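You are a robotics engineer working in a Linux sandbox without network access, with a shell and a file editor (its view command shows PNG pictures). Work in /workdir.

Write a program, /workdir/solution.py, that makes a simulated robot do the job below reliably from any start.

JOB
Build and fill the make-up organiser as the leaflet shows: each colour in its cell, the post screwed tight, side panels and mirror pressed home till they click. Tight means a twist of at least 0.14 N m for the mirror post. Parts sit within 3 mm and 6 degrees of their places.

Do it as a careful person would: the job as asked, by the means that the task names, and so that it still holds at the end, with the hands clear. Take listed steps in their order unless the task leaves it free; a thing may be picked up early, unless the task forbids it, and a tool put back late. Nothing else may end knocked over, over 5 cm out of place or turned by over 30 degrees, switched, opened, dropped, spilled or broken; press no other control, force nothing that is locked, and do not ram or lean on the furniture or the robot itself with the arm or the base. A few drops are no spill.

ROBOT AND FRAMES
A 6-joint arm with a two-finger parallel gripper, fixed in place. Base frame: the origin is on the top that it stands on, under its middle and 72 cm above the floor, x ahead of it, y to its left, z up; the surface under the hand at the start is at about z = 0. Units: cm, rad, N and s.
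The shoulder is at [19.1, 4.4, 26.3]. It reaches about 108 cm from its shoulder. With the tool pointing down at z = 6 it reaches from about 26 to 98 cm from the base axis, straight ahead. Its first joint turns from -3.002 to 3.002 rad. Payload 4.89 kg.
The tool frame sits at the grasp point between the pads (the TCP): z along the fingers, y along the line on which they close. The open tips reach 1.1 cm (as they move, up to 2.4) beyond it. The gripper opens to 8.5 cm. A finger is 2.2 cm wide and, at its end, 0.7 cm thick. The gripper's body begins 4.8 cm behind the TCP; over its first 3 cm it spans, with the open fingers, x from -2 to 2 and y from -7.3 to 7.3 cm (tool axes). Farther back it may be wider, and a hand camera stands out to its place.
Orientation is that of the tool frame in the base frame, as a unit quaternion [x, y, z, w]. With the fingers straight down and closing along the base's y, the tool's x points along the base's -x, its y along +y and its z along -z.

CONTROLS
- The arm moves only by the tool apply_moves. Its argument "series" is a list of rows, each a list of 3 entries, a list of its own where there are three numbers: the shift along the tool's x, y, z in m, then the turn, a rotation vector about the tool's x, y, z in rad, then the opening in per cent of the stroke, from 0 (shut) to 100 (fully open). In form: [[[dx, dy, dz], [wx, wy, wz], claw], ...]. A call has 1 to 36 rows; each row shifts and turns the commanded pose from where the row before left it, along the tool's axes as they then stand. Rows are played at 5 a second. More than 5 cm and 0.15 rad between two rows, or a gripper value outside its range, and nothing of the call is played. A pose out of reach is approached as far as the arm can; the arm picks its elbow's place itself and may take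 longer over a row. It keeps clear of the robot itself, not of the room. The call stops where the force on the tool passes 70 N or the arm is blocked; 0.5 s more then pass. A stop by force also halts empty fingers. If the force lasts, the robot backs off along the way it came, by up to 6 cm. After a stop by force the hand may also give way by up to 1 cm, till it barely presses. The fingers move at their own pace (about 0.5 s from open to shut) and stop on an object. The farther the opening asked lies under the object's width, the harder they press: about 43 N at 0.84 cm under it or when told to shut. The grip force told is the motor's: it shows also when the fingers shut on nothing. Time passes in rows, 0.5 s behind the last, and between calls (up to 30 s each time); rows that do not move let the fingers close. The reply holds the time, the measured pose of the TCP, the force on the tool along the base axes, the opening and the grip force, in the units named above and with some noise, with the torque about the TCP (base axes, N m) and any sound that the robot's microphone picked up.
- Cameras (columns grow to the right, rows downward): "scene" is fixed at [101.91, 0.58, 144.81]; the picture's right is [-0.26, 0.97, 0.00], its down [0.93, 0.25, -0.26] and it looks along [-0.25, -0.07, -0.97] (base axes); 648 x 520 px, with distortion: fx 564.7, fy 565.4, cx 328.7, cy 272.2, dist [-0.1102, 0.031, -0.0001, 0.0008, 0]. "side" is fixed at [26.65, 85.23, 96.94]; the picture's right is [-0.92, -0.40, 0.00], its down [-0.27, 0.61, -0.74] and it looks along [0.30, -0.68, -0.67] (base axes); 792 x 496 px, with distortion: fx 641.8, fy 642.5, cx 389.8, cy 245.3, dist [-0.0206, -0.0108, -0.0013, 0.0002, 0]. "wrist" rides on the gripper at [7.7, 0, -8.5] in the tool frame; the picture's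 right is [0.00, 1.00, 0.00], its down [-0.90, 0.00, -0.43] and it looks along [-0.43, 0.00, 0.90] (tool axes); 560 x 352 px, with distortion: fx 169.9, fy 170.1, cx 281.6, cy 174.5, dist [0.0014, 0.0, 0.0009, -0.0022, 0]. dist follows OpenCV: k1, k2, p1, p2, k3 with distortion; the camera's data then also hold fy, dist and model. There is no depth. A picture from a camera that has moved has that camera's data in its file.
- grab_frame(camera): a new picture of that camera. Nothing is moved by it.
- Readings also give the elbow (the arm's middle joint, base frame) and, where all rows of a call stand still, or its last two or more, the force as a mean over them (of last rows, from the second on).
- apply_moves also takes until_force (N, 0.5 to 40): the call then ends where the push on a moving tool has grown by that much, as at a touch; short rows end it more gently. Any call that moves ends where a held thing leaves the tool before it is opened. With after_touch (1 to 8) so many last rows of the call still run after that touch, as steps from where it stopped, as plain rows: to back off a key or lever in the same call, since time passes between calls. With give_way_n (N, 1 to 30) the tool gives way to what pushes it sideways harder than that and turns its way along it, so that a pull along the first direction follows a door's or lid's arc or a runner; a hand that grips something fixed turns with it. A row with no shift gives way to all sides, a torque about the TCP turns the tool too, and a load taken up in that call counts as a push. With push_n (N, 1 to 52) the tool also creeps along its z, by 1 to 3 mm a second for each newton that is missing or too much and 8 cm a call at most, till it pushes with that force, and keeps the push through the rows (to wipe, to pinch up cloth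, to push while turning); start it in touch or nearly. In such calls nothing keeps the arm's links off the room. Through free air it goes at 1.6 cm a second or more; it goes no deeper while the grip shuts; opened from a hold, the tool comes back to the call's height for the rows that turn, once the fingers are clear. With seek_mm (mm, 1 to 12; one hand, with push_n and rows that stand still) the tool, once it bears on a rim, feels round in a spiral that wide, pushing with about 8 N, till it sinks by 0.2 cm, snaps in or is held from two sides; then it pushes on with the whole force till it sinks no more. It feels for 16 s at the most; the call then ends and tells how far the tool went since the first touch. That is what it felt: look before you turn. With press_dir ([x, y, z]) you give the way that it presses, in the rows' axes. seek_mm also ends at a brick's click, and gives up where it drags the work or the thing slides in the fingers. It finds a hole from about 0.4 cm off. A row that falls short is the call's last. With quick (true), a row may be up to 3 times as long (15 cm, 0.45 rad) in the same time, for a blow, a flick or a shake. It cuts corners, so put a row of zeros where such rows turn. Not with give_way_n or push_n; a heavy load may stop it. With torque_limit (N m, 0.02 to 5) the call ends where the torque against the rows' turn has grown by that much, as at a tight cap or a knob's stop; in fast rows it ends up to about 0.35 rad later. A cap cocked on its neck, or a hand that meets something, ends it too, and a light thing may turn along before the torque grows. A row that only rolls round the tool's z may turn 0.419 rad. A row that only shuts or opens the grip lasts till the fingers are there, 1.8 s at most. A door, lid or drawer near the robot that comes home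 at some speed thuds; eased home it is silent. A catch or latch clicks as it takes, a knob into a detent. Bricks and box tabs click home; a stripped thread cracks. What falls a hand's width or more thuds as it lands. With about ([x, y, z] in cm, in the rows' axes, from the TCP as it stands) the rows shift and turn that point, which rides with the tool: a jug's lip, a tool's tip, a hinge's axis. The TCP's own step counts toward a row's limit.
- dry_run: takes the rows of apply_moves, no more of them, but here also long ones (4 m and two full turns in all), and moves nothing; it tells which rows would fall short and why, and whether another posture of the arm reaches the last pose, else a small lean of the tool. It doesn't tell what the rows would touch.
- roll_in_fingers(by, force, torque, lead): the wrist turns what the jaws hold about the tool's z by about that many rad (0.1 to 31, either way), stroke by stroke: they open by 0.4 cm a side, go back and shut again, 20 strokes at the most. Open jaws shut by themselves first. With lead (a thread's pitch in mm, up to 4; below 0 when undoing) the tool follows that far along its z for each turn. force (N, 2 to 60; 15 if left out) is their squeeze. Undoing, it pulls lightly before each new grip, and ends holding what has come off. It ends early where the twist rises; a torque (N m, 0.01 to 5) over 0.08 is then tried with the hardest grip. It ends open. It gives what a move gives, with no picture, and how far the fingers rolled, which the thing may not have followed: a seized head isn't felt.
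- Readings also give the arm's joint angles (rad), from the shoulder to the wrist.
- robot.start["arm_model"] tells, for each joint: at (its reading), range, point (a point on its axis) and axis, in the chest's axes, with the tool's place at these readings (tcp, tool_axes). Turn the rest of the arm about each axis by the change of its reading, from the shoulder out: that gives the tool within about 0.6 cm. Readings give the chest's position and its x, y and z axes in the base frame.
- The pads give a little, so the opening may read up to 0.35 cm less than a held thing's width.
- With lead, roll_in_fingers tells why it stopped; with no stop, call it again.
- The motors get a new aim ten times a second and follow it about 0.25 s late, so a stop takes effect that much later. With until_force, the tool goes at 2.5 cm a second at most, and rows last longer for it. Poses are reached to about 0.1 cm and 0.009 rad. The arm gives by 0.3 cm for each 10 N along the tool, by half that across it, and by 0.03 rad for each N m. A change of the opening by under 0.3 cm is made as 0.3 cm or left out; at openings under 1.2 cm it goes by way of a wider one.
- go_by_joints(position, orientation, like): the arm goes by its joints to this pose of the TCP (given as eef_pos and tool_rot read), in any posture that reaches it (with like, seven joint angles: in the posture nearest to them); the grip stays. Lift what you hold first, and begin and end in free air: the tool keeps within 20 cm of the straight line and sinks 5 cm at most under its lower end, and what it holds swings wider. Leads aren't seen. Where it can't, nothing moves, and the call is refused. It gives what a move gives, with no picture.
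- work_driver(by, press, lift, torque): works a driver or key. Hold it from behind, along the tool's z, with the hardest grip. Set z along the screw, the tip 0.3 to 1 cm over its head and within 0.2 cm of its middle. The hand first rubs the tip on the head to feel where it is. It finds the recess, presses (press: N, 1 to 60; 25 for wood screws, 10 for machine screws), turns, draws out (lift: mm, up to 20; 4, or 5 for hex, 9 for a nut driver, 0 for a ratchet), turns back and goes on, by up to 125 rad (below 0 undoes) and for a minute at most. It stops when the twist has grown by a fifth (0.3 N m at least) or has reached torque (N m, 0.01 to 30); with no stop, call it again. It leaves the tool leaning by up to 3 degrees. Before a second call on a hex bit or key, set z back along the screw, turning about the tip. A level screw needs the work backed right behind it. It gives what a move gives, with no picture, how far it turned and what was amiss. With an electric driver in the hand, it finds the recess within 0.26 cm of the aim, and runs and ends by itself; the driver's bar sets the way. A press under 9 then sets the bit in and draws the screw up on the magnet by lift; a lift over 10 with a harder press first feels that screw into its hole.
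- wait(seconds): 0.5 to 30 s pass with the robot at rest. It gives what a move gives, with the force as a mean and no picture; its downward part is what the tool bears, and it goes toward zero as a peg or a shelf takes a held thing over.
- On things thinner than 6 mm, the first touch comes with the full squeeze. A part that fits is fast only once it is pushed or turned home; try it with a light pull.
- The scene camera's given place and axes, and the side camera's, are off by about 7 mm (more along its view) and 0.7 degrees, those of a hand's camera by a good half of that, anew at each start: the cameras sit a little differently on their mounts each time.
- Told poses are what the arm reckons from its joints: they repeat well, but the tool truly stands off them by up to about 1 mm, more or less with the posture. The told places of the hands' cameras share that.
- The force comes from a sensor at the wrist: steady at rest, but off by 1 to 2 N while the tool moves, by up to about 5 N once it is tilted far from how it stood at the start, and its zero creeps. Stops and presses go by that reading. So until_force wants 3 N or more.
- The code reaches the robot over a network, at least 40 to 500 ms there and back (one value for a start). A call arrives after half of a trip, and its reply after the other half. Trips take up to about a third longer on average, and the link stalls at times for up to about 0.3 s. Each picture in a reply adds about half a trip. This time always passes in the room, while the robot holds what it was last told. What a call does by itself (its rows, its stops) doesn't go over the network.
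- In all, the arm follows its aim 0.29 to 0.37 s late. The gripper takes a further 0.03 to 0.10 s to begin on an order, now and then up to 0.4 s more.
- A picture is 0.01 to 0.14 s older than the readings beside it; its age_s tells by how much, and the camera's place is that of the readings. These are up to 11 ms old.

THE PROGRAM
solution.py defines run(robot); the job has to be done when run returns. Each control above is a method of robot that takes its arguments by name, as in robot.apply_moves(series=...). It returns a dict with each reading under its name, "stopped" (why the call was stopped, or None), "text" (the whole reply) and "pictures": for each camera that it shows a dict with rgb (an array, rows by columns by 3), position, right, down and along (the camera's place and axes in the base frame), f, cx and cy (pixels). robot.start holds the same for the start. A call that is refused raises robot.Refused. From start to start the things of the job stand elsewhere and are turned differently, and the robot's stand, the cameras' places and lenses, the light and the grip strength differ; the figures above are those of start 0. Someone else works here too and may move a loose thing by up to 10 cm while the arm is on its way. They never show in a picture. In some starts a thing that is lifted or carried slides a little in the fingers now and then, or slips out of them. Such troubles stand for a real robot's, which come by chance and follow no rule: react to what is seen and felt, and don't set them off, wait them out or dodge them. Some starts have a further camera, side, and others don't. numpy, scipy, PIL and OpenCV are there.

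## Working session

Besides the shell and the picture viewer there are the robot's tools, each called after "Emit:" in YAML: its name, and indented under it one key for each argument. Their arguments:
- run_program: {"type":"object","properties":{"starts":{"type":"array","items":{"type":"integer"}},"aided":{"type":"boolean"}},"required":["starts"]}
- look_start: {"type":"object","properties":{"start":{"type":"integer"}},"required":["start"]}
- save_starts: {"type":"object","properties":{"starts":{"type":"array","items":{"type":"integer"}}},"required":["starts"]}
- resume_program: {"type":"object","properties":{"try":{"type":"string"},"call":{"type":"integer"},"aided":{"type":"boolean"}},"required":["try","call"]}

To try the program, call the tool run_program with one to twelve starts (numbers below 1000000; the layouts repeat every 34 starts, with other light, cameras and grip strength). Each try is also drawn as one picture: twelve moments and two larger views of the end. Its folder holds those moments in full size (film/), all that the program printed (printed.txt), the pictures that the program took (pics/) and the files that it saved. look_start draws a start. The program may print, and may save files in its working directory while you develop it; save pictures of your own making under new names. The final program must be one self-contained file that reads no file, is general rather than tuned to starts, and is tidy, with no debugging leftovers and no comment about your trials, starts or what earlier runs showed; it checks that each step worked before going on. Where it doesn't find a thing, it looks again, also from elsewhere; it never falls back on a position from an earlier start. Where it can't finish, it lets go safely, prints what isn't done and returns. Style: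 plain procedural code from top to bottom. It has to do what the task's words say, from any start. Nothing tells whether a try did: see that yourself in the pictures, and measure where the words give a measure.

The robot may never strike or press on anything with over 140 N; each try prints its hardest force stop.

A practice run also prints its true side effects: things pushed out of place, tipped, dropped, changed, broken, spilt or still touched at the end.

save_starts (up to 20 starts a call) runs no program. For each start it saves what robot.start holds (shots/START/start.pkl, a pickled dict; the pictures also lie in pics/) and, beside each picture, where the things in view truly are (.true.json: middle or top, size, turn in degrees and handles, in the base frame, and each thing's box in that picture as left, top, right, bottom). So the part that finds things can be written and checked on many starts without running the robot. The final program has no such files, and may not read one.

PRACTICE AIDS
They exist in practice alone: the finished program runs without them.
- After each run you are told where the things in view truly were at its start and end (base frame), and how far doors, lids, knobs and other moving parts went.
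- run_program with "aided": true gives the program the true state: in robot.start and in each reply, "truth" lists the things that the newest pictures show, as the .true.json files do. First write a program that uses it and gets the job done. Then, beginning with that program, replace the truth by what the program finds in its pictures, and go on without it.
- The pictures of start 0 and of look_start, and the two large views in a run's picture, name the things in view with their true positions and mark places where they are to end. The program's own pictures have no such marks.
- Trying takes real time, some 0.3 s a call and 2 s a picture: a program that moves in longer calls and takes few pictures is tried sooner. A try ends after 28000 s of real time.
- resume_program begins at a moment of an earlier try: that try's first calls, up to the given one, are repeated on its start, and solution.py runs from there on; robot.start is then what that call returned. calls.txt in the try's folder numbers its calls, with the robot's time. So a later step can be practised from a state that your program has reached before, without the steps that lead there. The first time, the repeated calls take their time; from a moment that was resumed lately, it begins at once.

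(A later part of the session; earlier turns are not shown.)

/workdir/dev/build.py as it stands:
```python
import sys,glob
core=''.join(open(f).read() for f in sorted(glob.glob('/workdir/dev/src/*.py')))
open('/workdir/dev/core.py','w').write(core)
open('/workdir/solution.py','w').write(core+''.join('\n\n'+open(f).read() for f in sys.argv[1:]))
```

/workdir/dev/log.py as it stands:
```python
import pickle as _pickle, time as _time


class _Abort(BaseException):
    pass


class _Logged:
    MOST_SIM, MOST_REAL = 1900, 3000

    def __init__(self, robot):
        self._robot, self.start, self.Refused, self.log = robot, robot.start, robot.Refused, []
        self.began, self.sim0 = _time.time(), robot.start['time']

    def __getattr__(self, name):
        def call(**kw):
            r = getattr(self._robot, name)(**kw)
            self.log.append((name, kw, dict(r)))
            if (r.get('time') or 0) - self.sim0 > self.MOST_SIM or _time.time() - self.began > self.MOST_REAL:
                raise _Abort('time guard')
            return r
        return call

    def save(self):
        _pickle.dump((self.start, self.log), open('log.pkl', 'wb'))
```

```bash
cd /workdir/dev; cat src/75_watch.py src/80_handle.py
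```

```text
# ---------------------------------------------------------------------------------------------
# Keeping track

def at_home(job, part):
    off, angle = misplacement(part, part.pose, job.base.pose @ part.home)
    return off < (0.25 if part.fastening == 'slide' else 0.42) and angle < 0.1


def views_of(job, point, far):
    """Two pictures of the point, from different sides."""
    views, heading = [], heading_of(job.aim) + np.pi
    if job.held is None:
        job.opening = STROKE
    for turn, pitch in ((0, 0.25), (-np.sign(job.joints[5]) * QUARTER, -0.25)):
        travel(job, vantage(job, point, far, heading - turn, pitch))
        views.append(look(job))
    return views


def follow_base(job, views):
    """Finds the base anew, as it lies loose; what has been fitted goes with it. Returns whether it shows."""
    base, before = job.base, job.base.pose
    fitted = [(part, inv(before) @ part.pose) for part in job.parts if part.done]

    def lay(pose):
        base.pose = pose
        for part, seat in fitted:
            part.pose = pose @ seat

    pose, share = slid(views, base, before, standing(job, base) + in_hand(job), (0.6, 0.3, 0.15, 0.15))
    if share < 0.4:
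        for part, _ in fitted:
            part.pose = None
        find(job, views, base, before[:3, 3], 14, [before])
        lay(base.pose)
        pose, share = slid(views, base, base.pose, standing(job, base) + in_hand(job), (0.3, 0.15))
    lay(pose if share > 0.3 else before)
    return share > 0.3


def missing(job, views, part):
    """Whether the views show something else where the part should be."""
    skins = [seen_skin(view, part, part.pose, standing(job, part) + in_hand(job)) for view in views]
    return sum(len(points) for points, _ in skins) > 40 and agreement(job, views, skins, part.pose) < 0.2


def review(job, views, parts):
    """Follows up those of the parts that the views show not to be where they were."""
    for part in parts:
        if part.pose is not None and missing(job, views, part):
            before = part.pose
            if not spot(job, views, part, before[:3, 3], 12) or part.merit < SURE:
                part.pose = before
            part.done = part.done and at_home(job, part)


def look_around(job, views, part, centre):
    """Brings the base, the boards and the loose parts near the centre up to date, before the part is looked for there."""
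    if solid_gaps(centre[None], [(job.base, job.base.pose)], 10)[0] < 10:
        follow_base(job, views)
    for board in job.boards:
        if board.pose is not None and solid_gaps(centre[None], [(board, board.pose)], 6)[0] < 6:
            pose, share = slid(views, board, board.pose, standing(job, board), (0.3, 0.15))
            board.pose = pose if share > 0.5 else board.pose
    review(job, views, [other for other in job.parts if other is not part and not other.done
                        and other.pose is not None and norm(other.pose[:3, 3] - centre) < 16])


def locate(job, part):
    """Looks for the part where it was, then ever farther about, and lastly from close by."""
    sides = [part.board.side, 0, -part.board.side]
    places = [(place_of(job.layout, (30 * side, y, 0)), 30, 24) for side in sides for y in (-12, 6)]
    if part.pose is not None:
        last = place_of(part.pose, part.middle) * (1, 1, 0) + 2 * Z
        places = [(last, 17, 8), (last, 27, 20)] + places
    for point, far, reach in places:
        views = views_of(job, point, far)
        look_around(job, views, part, point)
        if part.board.pose is None:
            find_board(job, views, part.board)
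        spot(job, views, part, point, reach)
        if part.merit > FOUND and (far > 20 or not part.known):
            point = place_of(part.pose, part.middle)
            spot(job, views_of(job, point, 17), part, point, 6)
        if part.known:
            break
    return part.known


def lookouts(job, tool):
    """Two free poses to look from with open fingers: straight behind the tool pose, and beside that."""
    for back in range(6, 20, 2):
        tools = tool @ frame([(0, 0, -back), (0, 6, -back), (0, -6, -back)])
        gap = room(job, tools, hand_balls(STROKE), obstacles(job))[0]
        if gap[0] > 0.5 and gap[1:].max() > 0.5:
            return tools[0], tools[1 + gap[1:].argmax()]
    raise Setback('there is no place to look from')


# ---------------------------------------------------------------------------------------------
# Taking, fitting and leaving a part

NUDGES = np.array([(0, 0), (0.13, 0), (-0.13, 0), (0, 0.13), (0, -0.13), (0, 0)])      # across the way in
BEYOND = 0.15                                # how far past its place a part is aimed, so that it surely gets there
TIGHT = 0.2                                  # the twist for the post, in N m


def take(job, part, choice):
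    """Looks at the part from behind the chosen grip and takes it, unless it turns out to lie otherwise."""
    behind, beside = lookouts(job, choice.pose @ choice.grip.pose)
    job.opening, part.pose = STROKE, choice.pose
    travel(job, beside)
    views = [look(job)]
    move(job, behind)
    views.append(look(job))
    centre = place_of(part.pose, part.middle)
    look_around(job, views, part, centre)
    if not spot(job, views, part, centre, 6) or missing(job, views[1:], part):
        raise Setback('it does not show where it was')
    if np.any(misplacement(part, part.pose, choice.pose) > (1.5, 0.3)):
        return None
    choice = plan(job, part)
    goal = choice.pose @ choice.grip.pose
    job.grip, job.opening = choice.grip, min(choice.grip.width + TAKING, STROKE)
    if norm(twist(inv(behind) @ goal)[3:]) > 0.35:
        travel(job, goal @ frame(-7 * Z))
    move(job, goal @ frame(-5 * Z), 1.5)
    if feel(job, goal, 6) > 0.3:
        job.grip.cost += 0.3
        move(job, job.aim @ frame(-6 * Z), 1)
        raise Setback('the fingers met something on their way')
    miss = twist(inv(job.tool) @ goal)
    set_fingers(job, 0)
    if abs(job.width - job.grip.width) > min(0.45, 0.6 * job.grip.width):
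        job.grip.cost += 0.3
        withdraw(job, max(job.width, job.grip.width) + TAKING, 6)
        raise Setback('the fingers did not close on it as they should')
    job.held, job.hold = part, frame(miss[:3] * (1, 0, 1), miss[3:] * Y) @ inv(job.grip.pose)
    job.taken_at, job.clicked = choice.pose, False
    return choice


def withdraw(job, opening, far):
    """Opens the fingers and draws them back."""
    if job.held:
        follow(job, [job.tool])
        job.held.pose, job.held = job.tool @ job.hold, None
    set_fingers(job, opening)
    if far:
        move(job, job.aim @ frame(-far * Z), 1.2)


def set_down(job, goal):
    """Lowers the held part to the goal till it stands, and leaves it there."""
    travel(job, raised(goal @ inv(job.hold), 2.5))
    feel(job, raised(goal @ inv(job.hold), -0.8), 4, 0.2)
    withdraw(job, job.grip.width + LEAVING, 7)


def put_aside(job):
    """Sets the held part down at a spare place, or else where it was taken."""
    part = job.held
    goals = np.concatenate([spare_poses(job, part, rest) for rest in part.stages])
    cost, goal = easiest_put(job, part, inv(job.hold), job.grip.width, goals, 2 * Z) if len(goals) else (np.inf, None)
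    set_down(job, goal if cost < np.inf else job.taken_at)


def press_home(job):
    """Presses the held part down, harder step by step, till it clicks. Returns whether it is fast."""
    start = job.aim
    for depth in np.arange(0.25, 2.5, 0.25):
        if job.clicked or (force(job) - job.unloaded)[2] > 48:
            break
        follow(job, [raised(start, -depth)] * 2)
    if not job.clicked:
        follow(job, [raised(start, 0.6)] * 3)
        job.clicked = job.clicked or (force(job) - job.unloaded)[2] < -3.5
    follow(job, [start])
    return job.clicked


def insert(job, part, goal):
    """Feels the held part into its place, shifting it a little whenever it meets the rim."""
    seat = inv(job.base.pose) @ goal
    across = np.array([X, Y if part.way[2] else -Z])
    near, hover = -part.way * (part.entry + 1.2), -part.way * (part.entry + 2.2)

    def tool_at(shift):
        return job.base.pose @ frame(shift) @ seat @ inv(job.hold)

    def look_at_base():
        if not follow_base(job, [look(job)]) and not follow_base(job, views_of(job, job.base.pose[:3, 3], 30)):
            raise Setback('the base does not show clearly')

    travel(job, tool_at(hover + Z * max(1, 8 - place_of(seat, hover)[2])))
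    look_at_base()
    for tries, nudge in enumerate(NUDGES @ across, 1):
        if not nudge.any():
            if tries == 1:
                travel(job, tool_at(hover + Z))
            move(job, tool_at(hover), 1)
            look_at_base()
        move(job, tool_at(nudge + (near if nudge.any() else hover)), 1)
        short = feel(job, tool_at(nudge + BEYOND * part.way), 8 if part.way[2] else 3.5, 0.25) - BEYOND
        in_place, has_slid = short < part.leeway, short > part.entry + 0.4
        if part.fastening == 'click' and (job.clicked or in_place or has_slid or tries == len(NUDGES)):
            in_place = press_home(job)
        if in_place:
            return short
        move(job, frame(job.base.pose[:3, :3] @ (near + short * part.way + has_slid * -part.way)) @ job.aim, 0.5)
        if has_slid:
            break
    raise Setback('it does not go in')


def screw_tight(job, part):
    """Screws the held post down till it is tight."""
    part.pose, job.held = job.base.pose @ part.home, None
    for _ in range(4):
        read(job, job.robot.roll_in_fingers(by=16, force=20, torque=TIGHT, lead=1))
        job.aim, job.opening = job.tool, job.width
        if 'rose to the torque' in str(job.reply['stopped']):
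            return
    withdraw(job, job.grip.width + LEAVING, 7)
    raise Setback('it does not get tight')


def push_shut(job, drawer):
    """Pushes the drawer home by its knob, with the edges of the shut fingers. Returns how far out it stays."""
    pushes = frame((0, -5.7, 1.4)) @ spin([QUARTER, -QUARTER])[:, None] @ DOWN @ frame(turn=np.outer([0, 0.2, -0.2], Y))
    pushes = (job.base.pose @ drawer.home @ pushes @ frame(-tip_length(0) * Z)).reshape(-1, 4, 4)
    out = -job.base.pose[:3, 1]
    far = np.clip((drawer.pose - job.base.pose @ drawer.home)[:3, 3] @ out, 0, 4) + 0.8
    cost, best = easiest(job, pushes, [(out * shift, 0, 0, obstacles(job, drawer)) for shift in (0, far)])
    if cost == np.inf:
        raise Setback('there is no room to push it shut')
    job.opening = 0
    travel(job, frame(out * far + 3 * Z) @ pushes[best])
    if feel(job, frame(out * far) @ pushes[best], 5) > 0.5:
        raise Setback('the fingers met something on their way')
    short = feel(job, frame(-BEYOND * out) @ pushes[best], 4, 0.2) - BEYOND
    drawer.pose = frame(short * out) @ job.base.pose @ drawer.home
    move(job, frame(out + Z) @ job.aim, 0.5)
    return short


def check(job, part, felt_home):
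    """Looks whether the part that the fingers have just left is at home."""
    behind, beside = lookouts(job, job.aim)
    move(job, behind, 1.5)
    set_fingers(job, STROKE)
    views = [look(job)]
    move(job, beside)
    views.append(look(job))
    follow_base(job, views)
    others = standing(job, part)
    part.pose = slid(views, part, job.base.pose @ part.home, others, (0.2, 0.15))[0]
    shows = felt_home and at_home(job, part) and merit(job, views, part, part.pose, others) > FOUND
    part.done = (shows or spot(job, views, part, part.pose[:3, 3], 6)) and at_home(job, part)
    if not part.done:
        raise Setback('it does not sit in its place')


# ---------------------------------------------------------------------------------------------
# The job

def entered(job, part):
    """Whether the part stands in its place, if not yet pressed or screwed down."""
    homes = raised(job.base.pose @ part.home, np.arange(0, part.leeway, 0.1))
    return any(np.all(misplacement(part, part.pose, home) < (0.3, 0.11)) for home in homes)


def advance(job, part):
    """Brings the part one step on: to a better rest, or home."""
    if not part.known and not locate(job, part):
        raise Setback('it is nowhere to be seen')
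    off, angle = misplacement(part, part.pose, job.base.pose @ part.home)
    if part.fastening in (None, 'slide') and at_home(job, part):
        part.done = True
        return
    if part.fastening == 'slide' and off < 3.5 and angle < 0.12:
        return check(job, part, push_shut(job, part) < 0.15)
    choice = take(job, part, plan(job, part))
    if not choice:
        return
    if part.fastening in ('click', 'screw') and choice.final and entered(job, part):
        short = feel(job, raised(job.aim, -0.6), 8, 0.2)
        if part.fastening == 'click' and not press_home(job):
            raise Setback('it does not click')
    else:
        move(job, raised(job.aim, 2.5), 0.6)
        if not choice.final:
            return set_down(job, choice.goal)
        short = insert(job, part, choice.goal)
    if part.fastening == 'screw':
        screw_tight(job, part)
    if part.fastening in ('click', 'screw'):
        withdraw(job, job.grip.width + LEAVING, 0)
        part.pose, part.done = job.base.pose @ part.home, True
        return move(job, job.aim @ frame(-6 * Z), 1.2)
    withdraw(job, job.grip.width + LEAVING, 5 * (part.fastening == 'slide'))
    check(job, part, push_shut(job, part) < 0.15 if part.fastening == 'slide' else short < 0.3)


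def clear_hand(job):
    """Sets down what the fingers hold, and lifts them out of the way."""
    if job.held:
        put_aside(job)
    if job.aim[2, 3] < CRUISE:
        move(job, posture(job.arm, hoisted(job, job.aim, CRUISE)[None])[0][0], 2)


def install(job, part):
    """Gets the part home, starting afresh after each setback."""
    upset = False
    for _ in range(10):
        try:
            if upset:
                clear_hand(job)
            advance(job, part)
            upset = False
        except Setback as trouble:
            print(f'{part.name}: {trouble}')
            upset, part.known = True, False
        if part.done:
            return
    raise Setback(f'the {part.name} does not get into its place')


def let_go(job):
    """Ends with the hand empty and clear, as gently as can be."""
    try:
        clear_hand(job)
    except Setback:
        if job.held:
            feel(job, raised(job.aim, -job.aim[2, 3]), 4)
            withdraw(job, job.grip.width + LEAVING, 7)


def build(job):
    calibrate(job)
    survey(job)
    for part in job.parts:
        if not part.known:
            locate(job, part)
    for _ in range(3):
        for part in job.parts:
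            if not part.done:
                install(job, part)
        views = views_of(job, place_of(job.base.pose, FLOOR * Z), 27)
        follow_base(job, views)
        review(job, views, [part for part in job.parts if part.fastening in (None, 'slide')])
        if all(part.done for part in job.parts):
            return


def run(robot):
    job = new_job(robot)
    for step in (build, let_go):
        try:
            step(job)
        except (Setback, robot.Refused) as trouble:
            print(f'Cannot go on: {trouble}')
    undone = [part.name for part in job.parts if not part.done]
    print('Not done: ' + ', '.join(undone) if undone else 'The organiser is built and filled.')
```

```bash
cd /workdir/dev; sed -i 's/MOST_SIM, MOST_REAL = 1900, 3000/MOST_SIM, MOST_REAL = 2200, 7000/' log.py; python build.py log.py trace.py; OMP_NUM_THREADS=1 timeout 550 python kin.py 2>&1 | tail -15 | cut -c1-200; ls /workdir/runs | tail; df -h /workdir | tail -1
```

```text
AttributeError: 'NoneType' object has no attribute 'pose'
"""

The above exception was the direct cause of the following exception:

Traceback (most recent call last):
  File "/workdir/dev/kin.py", line 51, in <module>
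    with mp.Pool(2) as P: print('\n'.join(P.map(one,[int(x) for x in sys.argv[1:]] or STARTS,1)))
                                          ~~~~~^^^^^^^^^^^^^^^^^^^^^^^^^^^^^^^^^^^^^^^^^^^^^^^^
AttributeError: 'NoneType' object has no attribute 'pose'
012_start41
012_start46
012_start50
012_start56
012_start60
012_start61
012_start66
012_start67
013_start34
013_start9
/dev/vda        252G  3.8G   78G   5% /
```

```bash
cd /workdir/dev; cat kin.py; OMP_NUM_THREADS=1 timeout 550 python kin.py 2>&1 | head -40 | cut -c1-200
```

```text
# kinematic dry run of the whole job on labelled poses (no vision, no contact)
from data import *
import multiprocessing as mp, core
class Fake:
    Refused=ValueError
    def __init__(s,job): s.job=job; s.T=job.tool.copy(); s.w=8.5; s.rows=0; s.notes=[]; s.q=job.joints.copy(); s.what=''
    def r(s,**k):
        return dict({'eef_pos':s.T[:3,3],'tool_rot':Rotation.from_matrix(s.T[:3,:3]).as_quat(),'grip_width':s.w,'joint angles':np.insert(s.q,2,0),'text':'','stopped':None,'contact_force':[0,0,0],'heard':'snap' if s.job.held and s.job.held.fastening=='click' else None},**k)
    def apply_moves(s,series,**k):
        job=s.job; P=[]
        for a,b,c in series:
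            assert norm(a)<=.05 and norm(b)<=.15 and 0<=c<=100,(a,b,c)
            s.T=s.T@frame(np.array(a)*100,b); s.rows+=1; P.append(s.T)
        P=np.array(P); s.w=max(c*.085,job.grip.width if c==0 and s.taking else 0)
        q,ok=solve_joints(job.arm,P)
        if not ok.all(): s.notes.append('%s UNREACHABLE %d/%d %s'%(s.what,(~ok).sum(),len(ok),q[~ok][0].round(2)))
        if np.abs(np.diff(np.vstack([s.q,q]),axis=0)).max()>0.7: s.notes.append('%s JUMP %s'%(s.what,np.abs(np.diff(np.vstack([s.q,q]),axis=0)).max(0).round(1)))
        s.q=q[-1]; sol=standing(job,s.part)
        g=gaps(placed(hand_balls(s.w),P),sol).min(); a=gaps(arm_balls(job.arm,q),sol).min()
        h=solid_gaps(apply(P@job.hold,job.held.points),sol).min() if job.held else 1
        if min(g,a)<0 or h<-0.3: s.notes.append('%s HIT hand %.2f arm %.2f held %.2f'%(s.what,g,a,h))
        return s.r()
    def roll_in_fingers(s,**k): s.w+=.8; return s.r(stopped='rose to the torque')
def one(n,edit=None):
    D=labelled(n); job=D.job; F=job.robot=Fake(job); F.part=None; F.taking=True
    if edit: edit(D)
    def spot(job,views,part,*a): part.known=True; part.merit=1; return True
    core.look=lambda *a:None; core.spot=spot; core.follow_base=lambda *a:True; core.missing=lambda *a:False
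    core.calibrate=core.survey=lambda job:None
    if not hasattr(core,'plan0'): core.plan0,core.push0=core.plan,core.push_shut
    lean=lambda T: round(np.degrees(np.arccos(np.clip(-T[2,2],-1,1)))); last=[None]
    def plan(job,part):
        F.part=part; F.what=part.name; F.taking=True; c=core.plan0(job,part)
        s='%s %s cost %.2f lean %d/%d at %s'%(part.name,'final' if c.final else 'STAGE',c.cost,lean(c.pose@c.grip.pose),lean(c.goal@c.grip.pose),place_of(c.grip.pose,tip_length(c.grip.width)*Z).round(1))
        if (c.cost>0.5 or not c.final) and s[:-20]!=last[0] : F.notes.append(s)
        last[0]=s[:-20]; return c
    def push(job,d): F.taking=False; core.push0(job,d)
    def set_down(job,goal):
        travel(job, raised(goal @ inv(job.hold), 2.5)); feel(job, goal @ inv(job.hold), 4, 0.2); withdraw(job, job.grip.width + LEAVING, 7)
    core.set_down=set_down
    core.plan=plan; core.push_shut=push; core.print=lambda s:F.notes.append('>> '+s)
    for p in job.parts: p.known=True
    t=time.time()
    try: core.build(job)
    except Setback as e: F.notes.append('STOP %s'%e)
    out=[]
    for x in F.notes:
        if x not in out: out.append(x)
    return '== %d (%d) rows %d %.0fs\n  '%(n,n%34,F.rows,time.time()-t)+'\n  '.join(out[:25])
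if __name__=='__main__':
    with mp.Pool(2) as P: print('\n'.join(P.map(one,[int(x) for x in sys.argv[1:]] or STARTS,1)))
multiprocessing.pool.RemoteTraceback: 
"""
Traceback (most recent call last):
  File "/workdir/dev/kin.py", line 44, in one
    try: core.build(job)
         ~~~~~~~~~~^^^^^
  File "/workdir/dev/core.py", line 1579, in build
    install(job, part)
    ~~~~~~~^^^^^^^^^^^
  File "/workdir/dev/core.py", line 1550, in install
    advance(job, part)
    ~~~~~~~^^^^^^^^^^^
  File "/workdir/dev/core.py", line 1513, in advance
    choice = take(job, part, plan(job, part))
  File "/workdir/dev/core.py", line 1347, in take
    look_around(job, views, part, centre)
    ~~~~~~~~~~~^^^^^^^^^^^^^^^^^^^^^^^^^^
  File "/workdir/dev/core.py", line 1293, in look_around
    pose, share = slid(views, board, board.pose, standing(job, board), (0.3, 0.15))
                  ~~~~^^^^^^^^^^^^^^^^^^^^^^^^^^^^^^^^^^^^^^^^^^^^^^^^^^^^^^^^^^^^^
  File "/workdir/dev/core.py", line 734, in slid
    return fit(views, thing, pose, [1, 1, 0.002, 0.001, 0.001, 0.1], reaches, others, frame(place_of(pose, thing.middle)))
  File "/workdir/dev/core.py", line 525, in fit
    points, pixels, normals = seen_edges(view, thing, pose, list(others))
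                              ~~~~~~~~~~^^^^^^^^^^^^^^^^^^^^^^^^^^^^^^^^^
  File "/workdir/dev/core.py", line 487, in seen_edges
    grazed = outlines(thing.shapes, place_of(inv(pose), view.pose[:3, 3]), 0.25)
                                                        ^^^^^^^^^
AttributeError: 'NoneType' object has no attribute 'pose'
"""

The above exception was the direct cause of the following exception:

Traceback (most recent call last):
  File "/workdir/dev/kin.py", line 51, in <module>
```

```bash
cd /workdir/dev; sed -i 's/    core.calibrate=core.survey=lambda job:None/    core.calibrate=core.survey=lambda job:None; core.look_around=lambda *a:None; core.merit=lambda *a:1; core.slid=lambda v,t,p,*a:(p,1)/; s/def push(job,d): F.taking=False; core.push0(job,d)/def push(job,d): F.taking=False; return core.push0(job,d)/' kin.py; OMP_NUM_THREADS=1 timeout 550 python kin.py 2>&1 | cut -c1-150 | head -70
```

```text
== 34 (0) rows 1854 15s
  teal bottle STAGE cost 0.97 lean 31/30 at [0.6 0.  2.2]
  teal bottle STAGE cost 0.95 lean 31/30 at [0.6 0.  2.2]
  teal bottle final cost 1.86 lean 30/60 at [0.5 0.  4.6]
== 35 (1) rows 1767 11s
  brush cup final cost 1.26 lean 44/45 at [0.8 0.  5. ]
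  brush cup final cost 1.28 lean 44/45 at [-0.8  0.   5. ]
== 41 (7) rows 1777 12s
  orange bottle final cost 1.67 lean 45/45 at [-0.4  0.   4.5]
  orange bottle final cost 1.64 lean 45/45 at [-0.4  0.   4.5]
== 46 (12) rows 1836 17s
  orange bottle STAGE cost 0.79 lean 14/15 at [0.5 0.  0.9]
  orange bottle STAGE cost 0.77 lean 14/15 at [0.5 0.  0.9]
  orange bottle final cost 1.69 lean 30/60 at [1.  0.  5.4]
  brush cup final cost 0.57 lean 30/30 at [-0.6  0.   4.8]
  brush cup final cost 0.55 lean 30/30 at [-0.6  0.   4.8]
  ring dish final cost 0.52 lean 15/15 at [-0.1  0.   1.1]
  mirror final cost 0.56 lean 30/30 at [0.5 0.  8.3]
  mirror final cost 0.55 lean 30/30 at [0.5 0.  8.3]
== 50 (16) rows 1814 18s
  teal bottle STAGE cost 1.17 lean 20/15 at [0.5 0.  0.9]
  teal bottle STAGE cost 1.16 lean 20/15 at [0.5 0.  0.9]
  teal bottle final cost 1.69 lean 30/60 at [1.  0.  5.4]
== 56 (22) rows 1858 15s
  blue bottle STAGE cost 1.50 lean 25/30 at [-0.4  0.   1. ]
  blue bottle final cost 1.62 lean 45/45 at [0.4 0.  4.5]
  blue bottle final cost 1.61 lean 45/45 at [0.4 0.  4.5]
== 60 (26) rows 1826 13s
  top panel final cost 0.59 lean 16/0 at [0.  0.  0.1]
  top panel final cost 0.56 lean 16/0 at [0.  0.  0.1]
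  teal bottle STAGE cost 1.68 lean 32/30 at [0.4 0.  1.1]
  teal bottle STAGE cost 1.67 lean 32/30 at [0.4 0.  1.1]
  teal bottle final cost 1.68 lean 30/60 at [1.  0.  5.4]
== 61 (27) rows 1794 14s
  yellow bottle STAGE cost 1.71 lean 32/30 at [0.4 0.  1.1]
  yellow bottle STAGE cost 1.70 lean 32/30 at [0.4 0.  1.1]
  yellow bottle final cost 1.68 lean 30/60 at [1.  0.  5.4]
  yellow bottle final cost 1.69 lean 30/60 at [1.  0.  5.4]
== 66 (32) rows 1849 16s
  orange bottle final cost 1.57 lean 43/45 at [-0.8  0.   5.2]
  orange bottle final cost 1.54 lean 43/45 at [-0.8  0.   5.2]
  yellow bottle STAGE cost 1.14 lean 29/30 at [0.6 0.  2.2]
  yellow bottle STAGE cost 1.09 lean 29/30 at [0.6 0.  2.2]
  yellow bottle final cost 1.67 lean 30/60 at [1.  0.  5.4]
== 67 (33) rows 1854 14s
  orange bottle STAGE cost 0.97 lean 26/15 at [-0.7  0.   2.1]
  orange bottle final cost 1.62 lean 45/45 at [0.4 0.  4.5]
```

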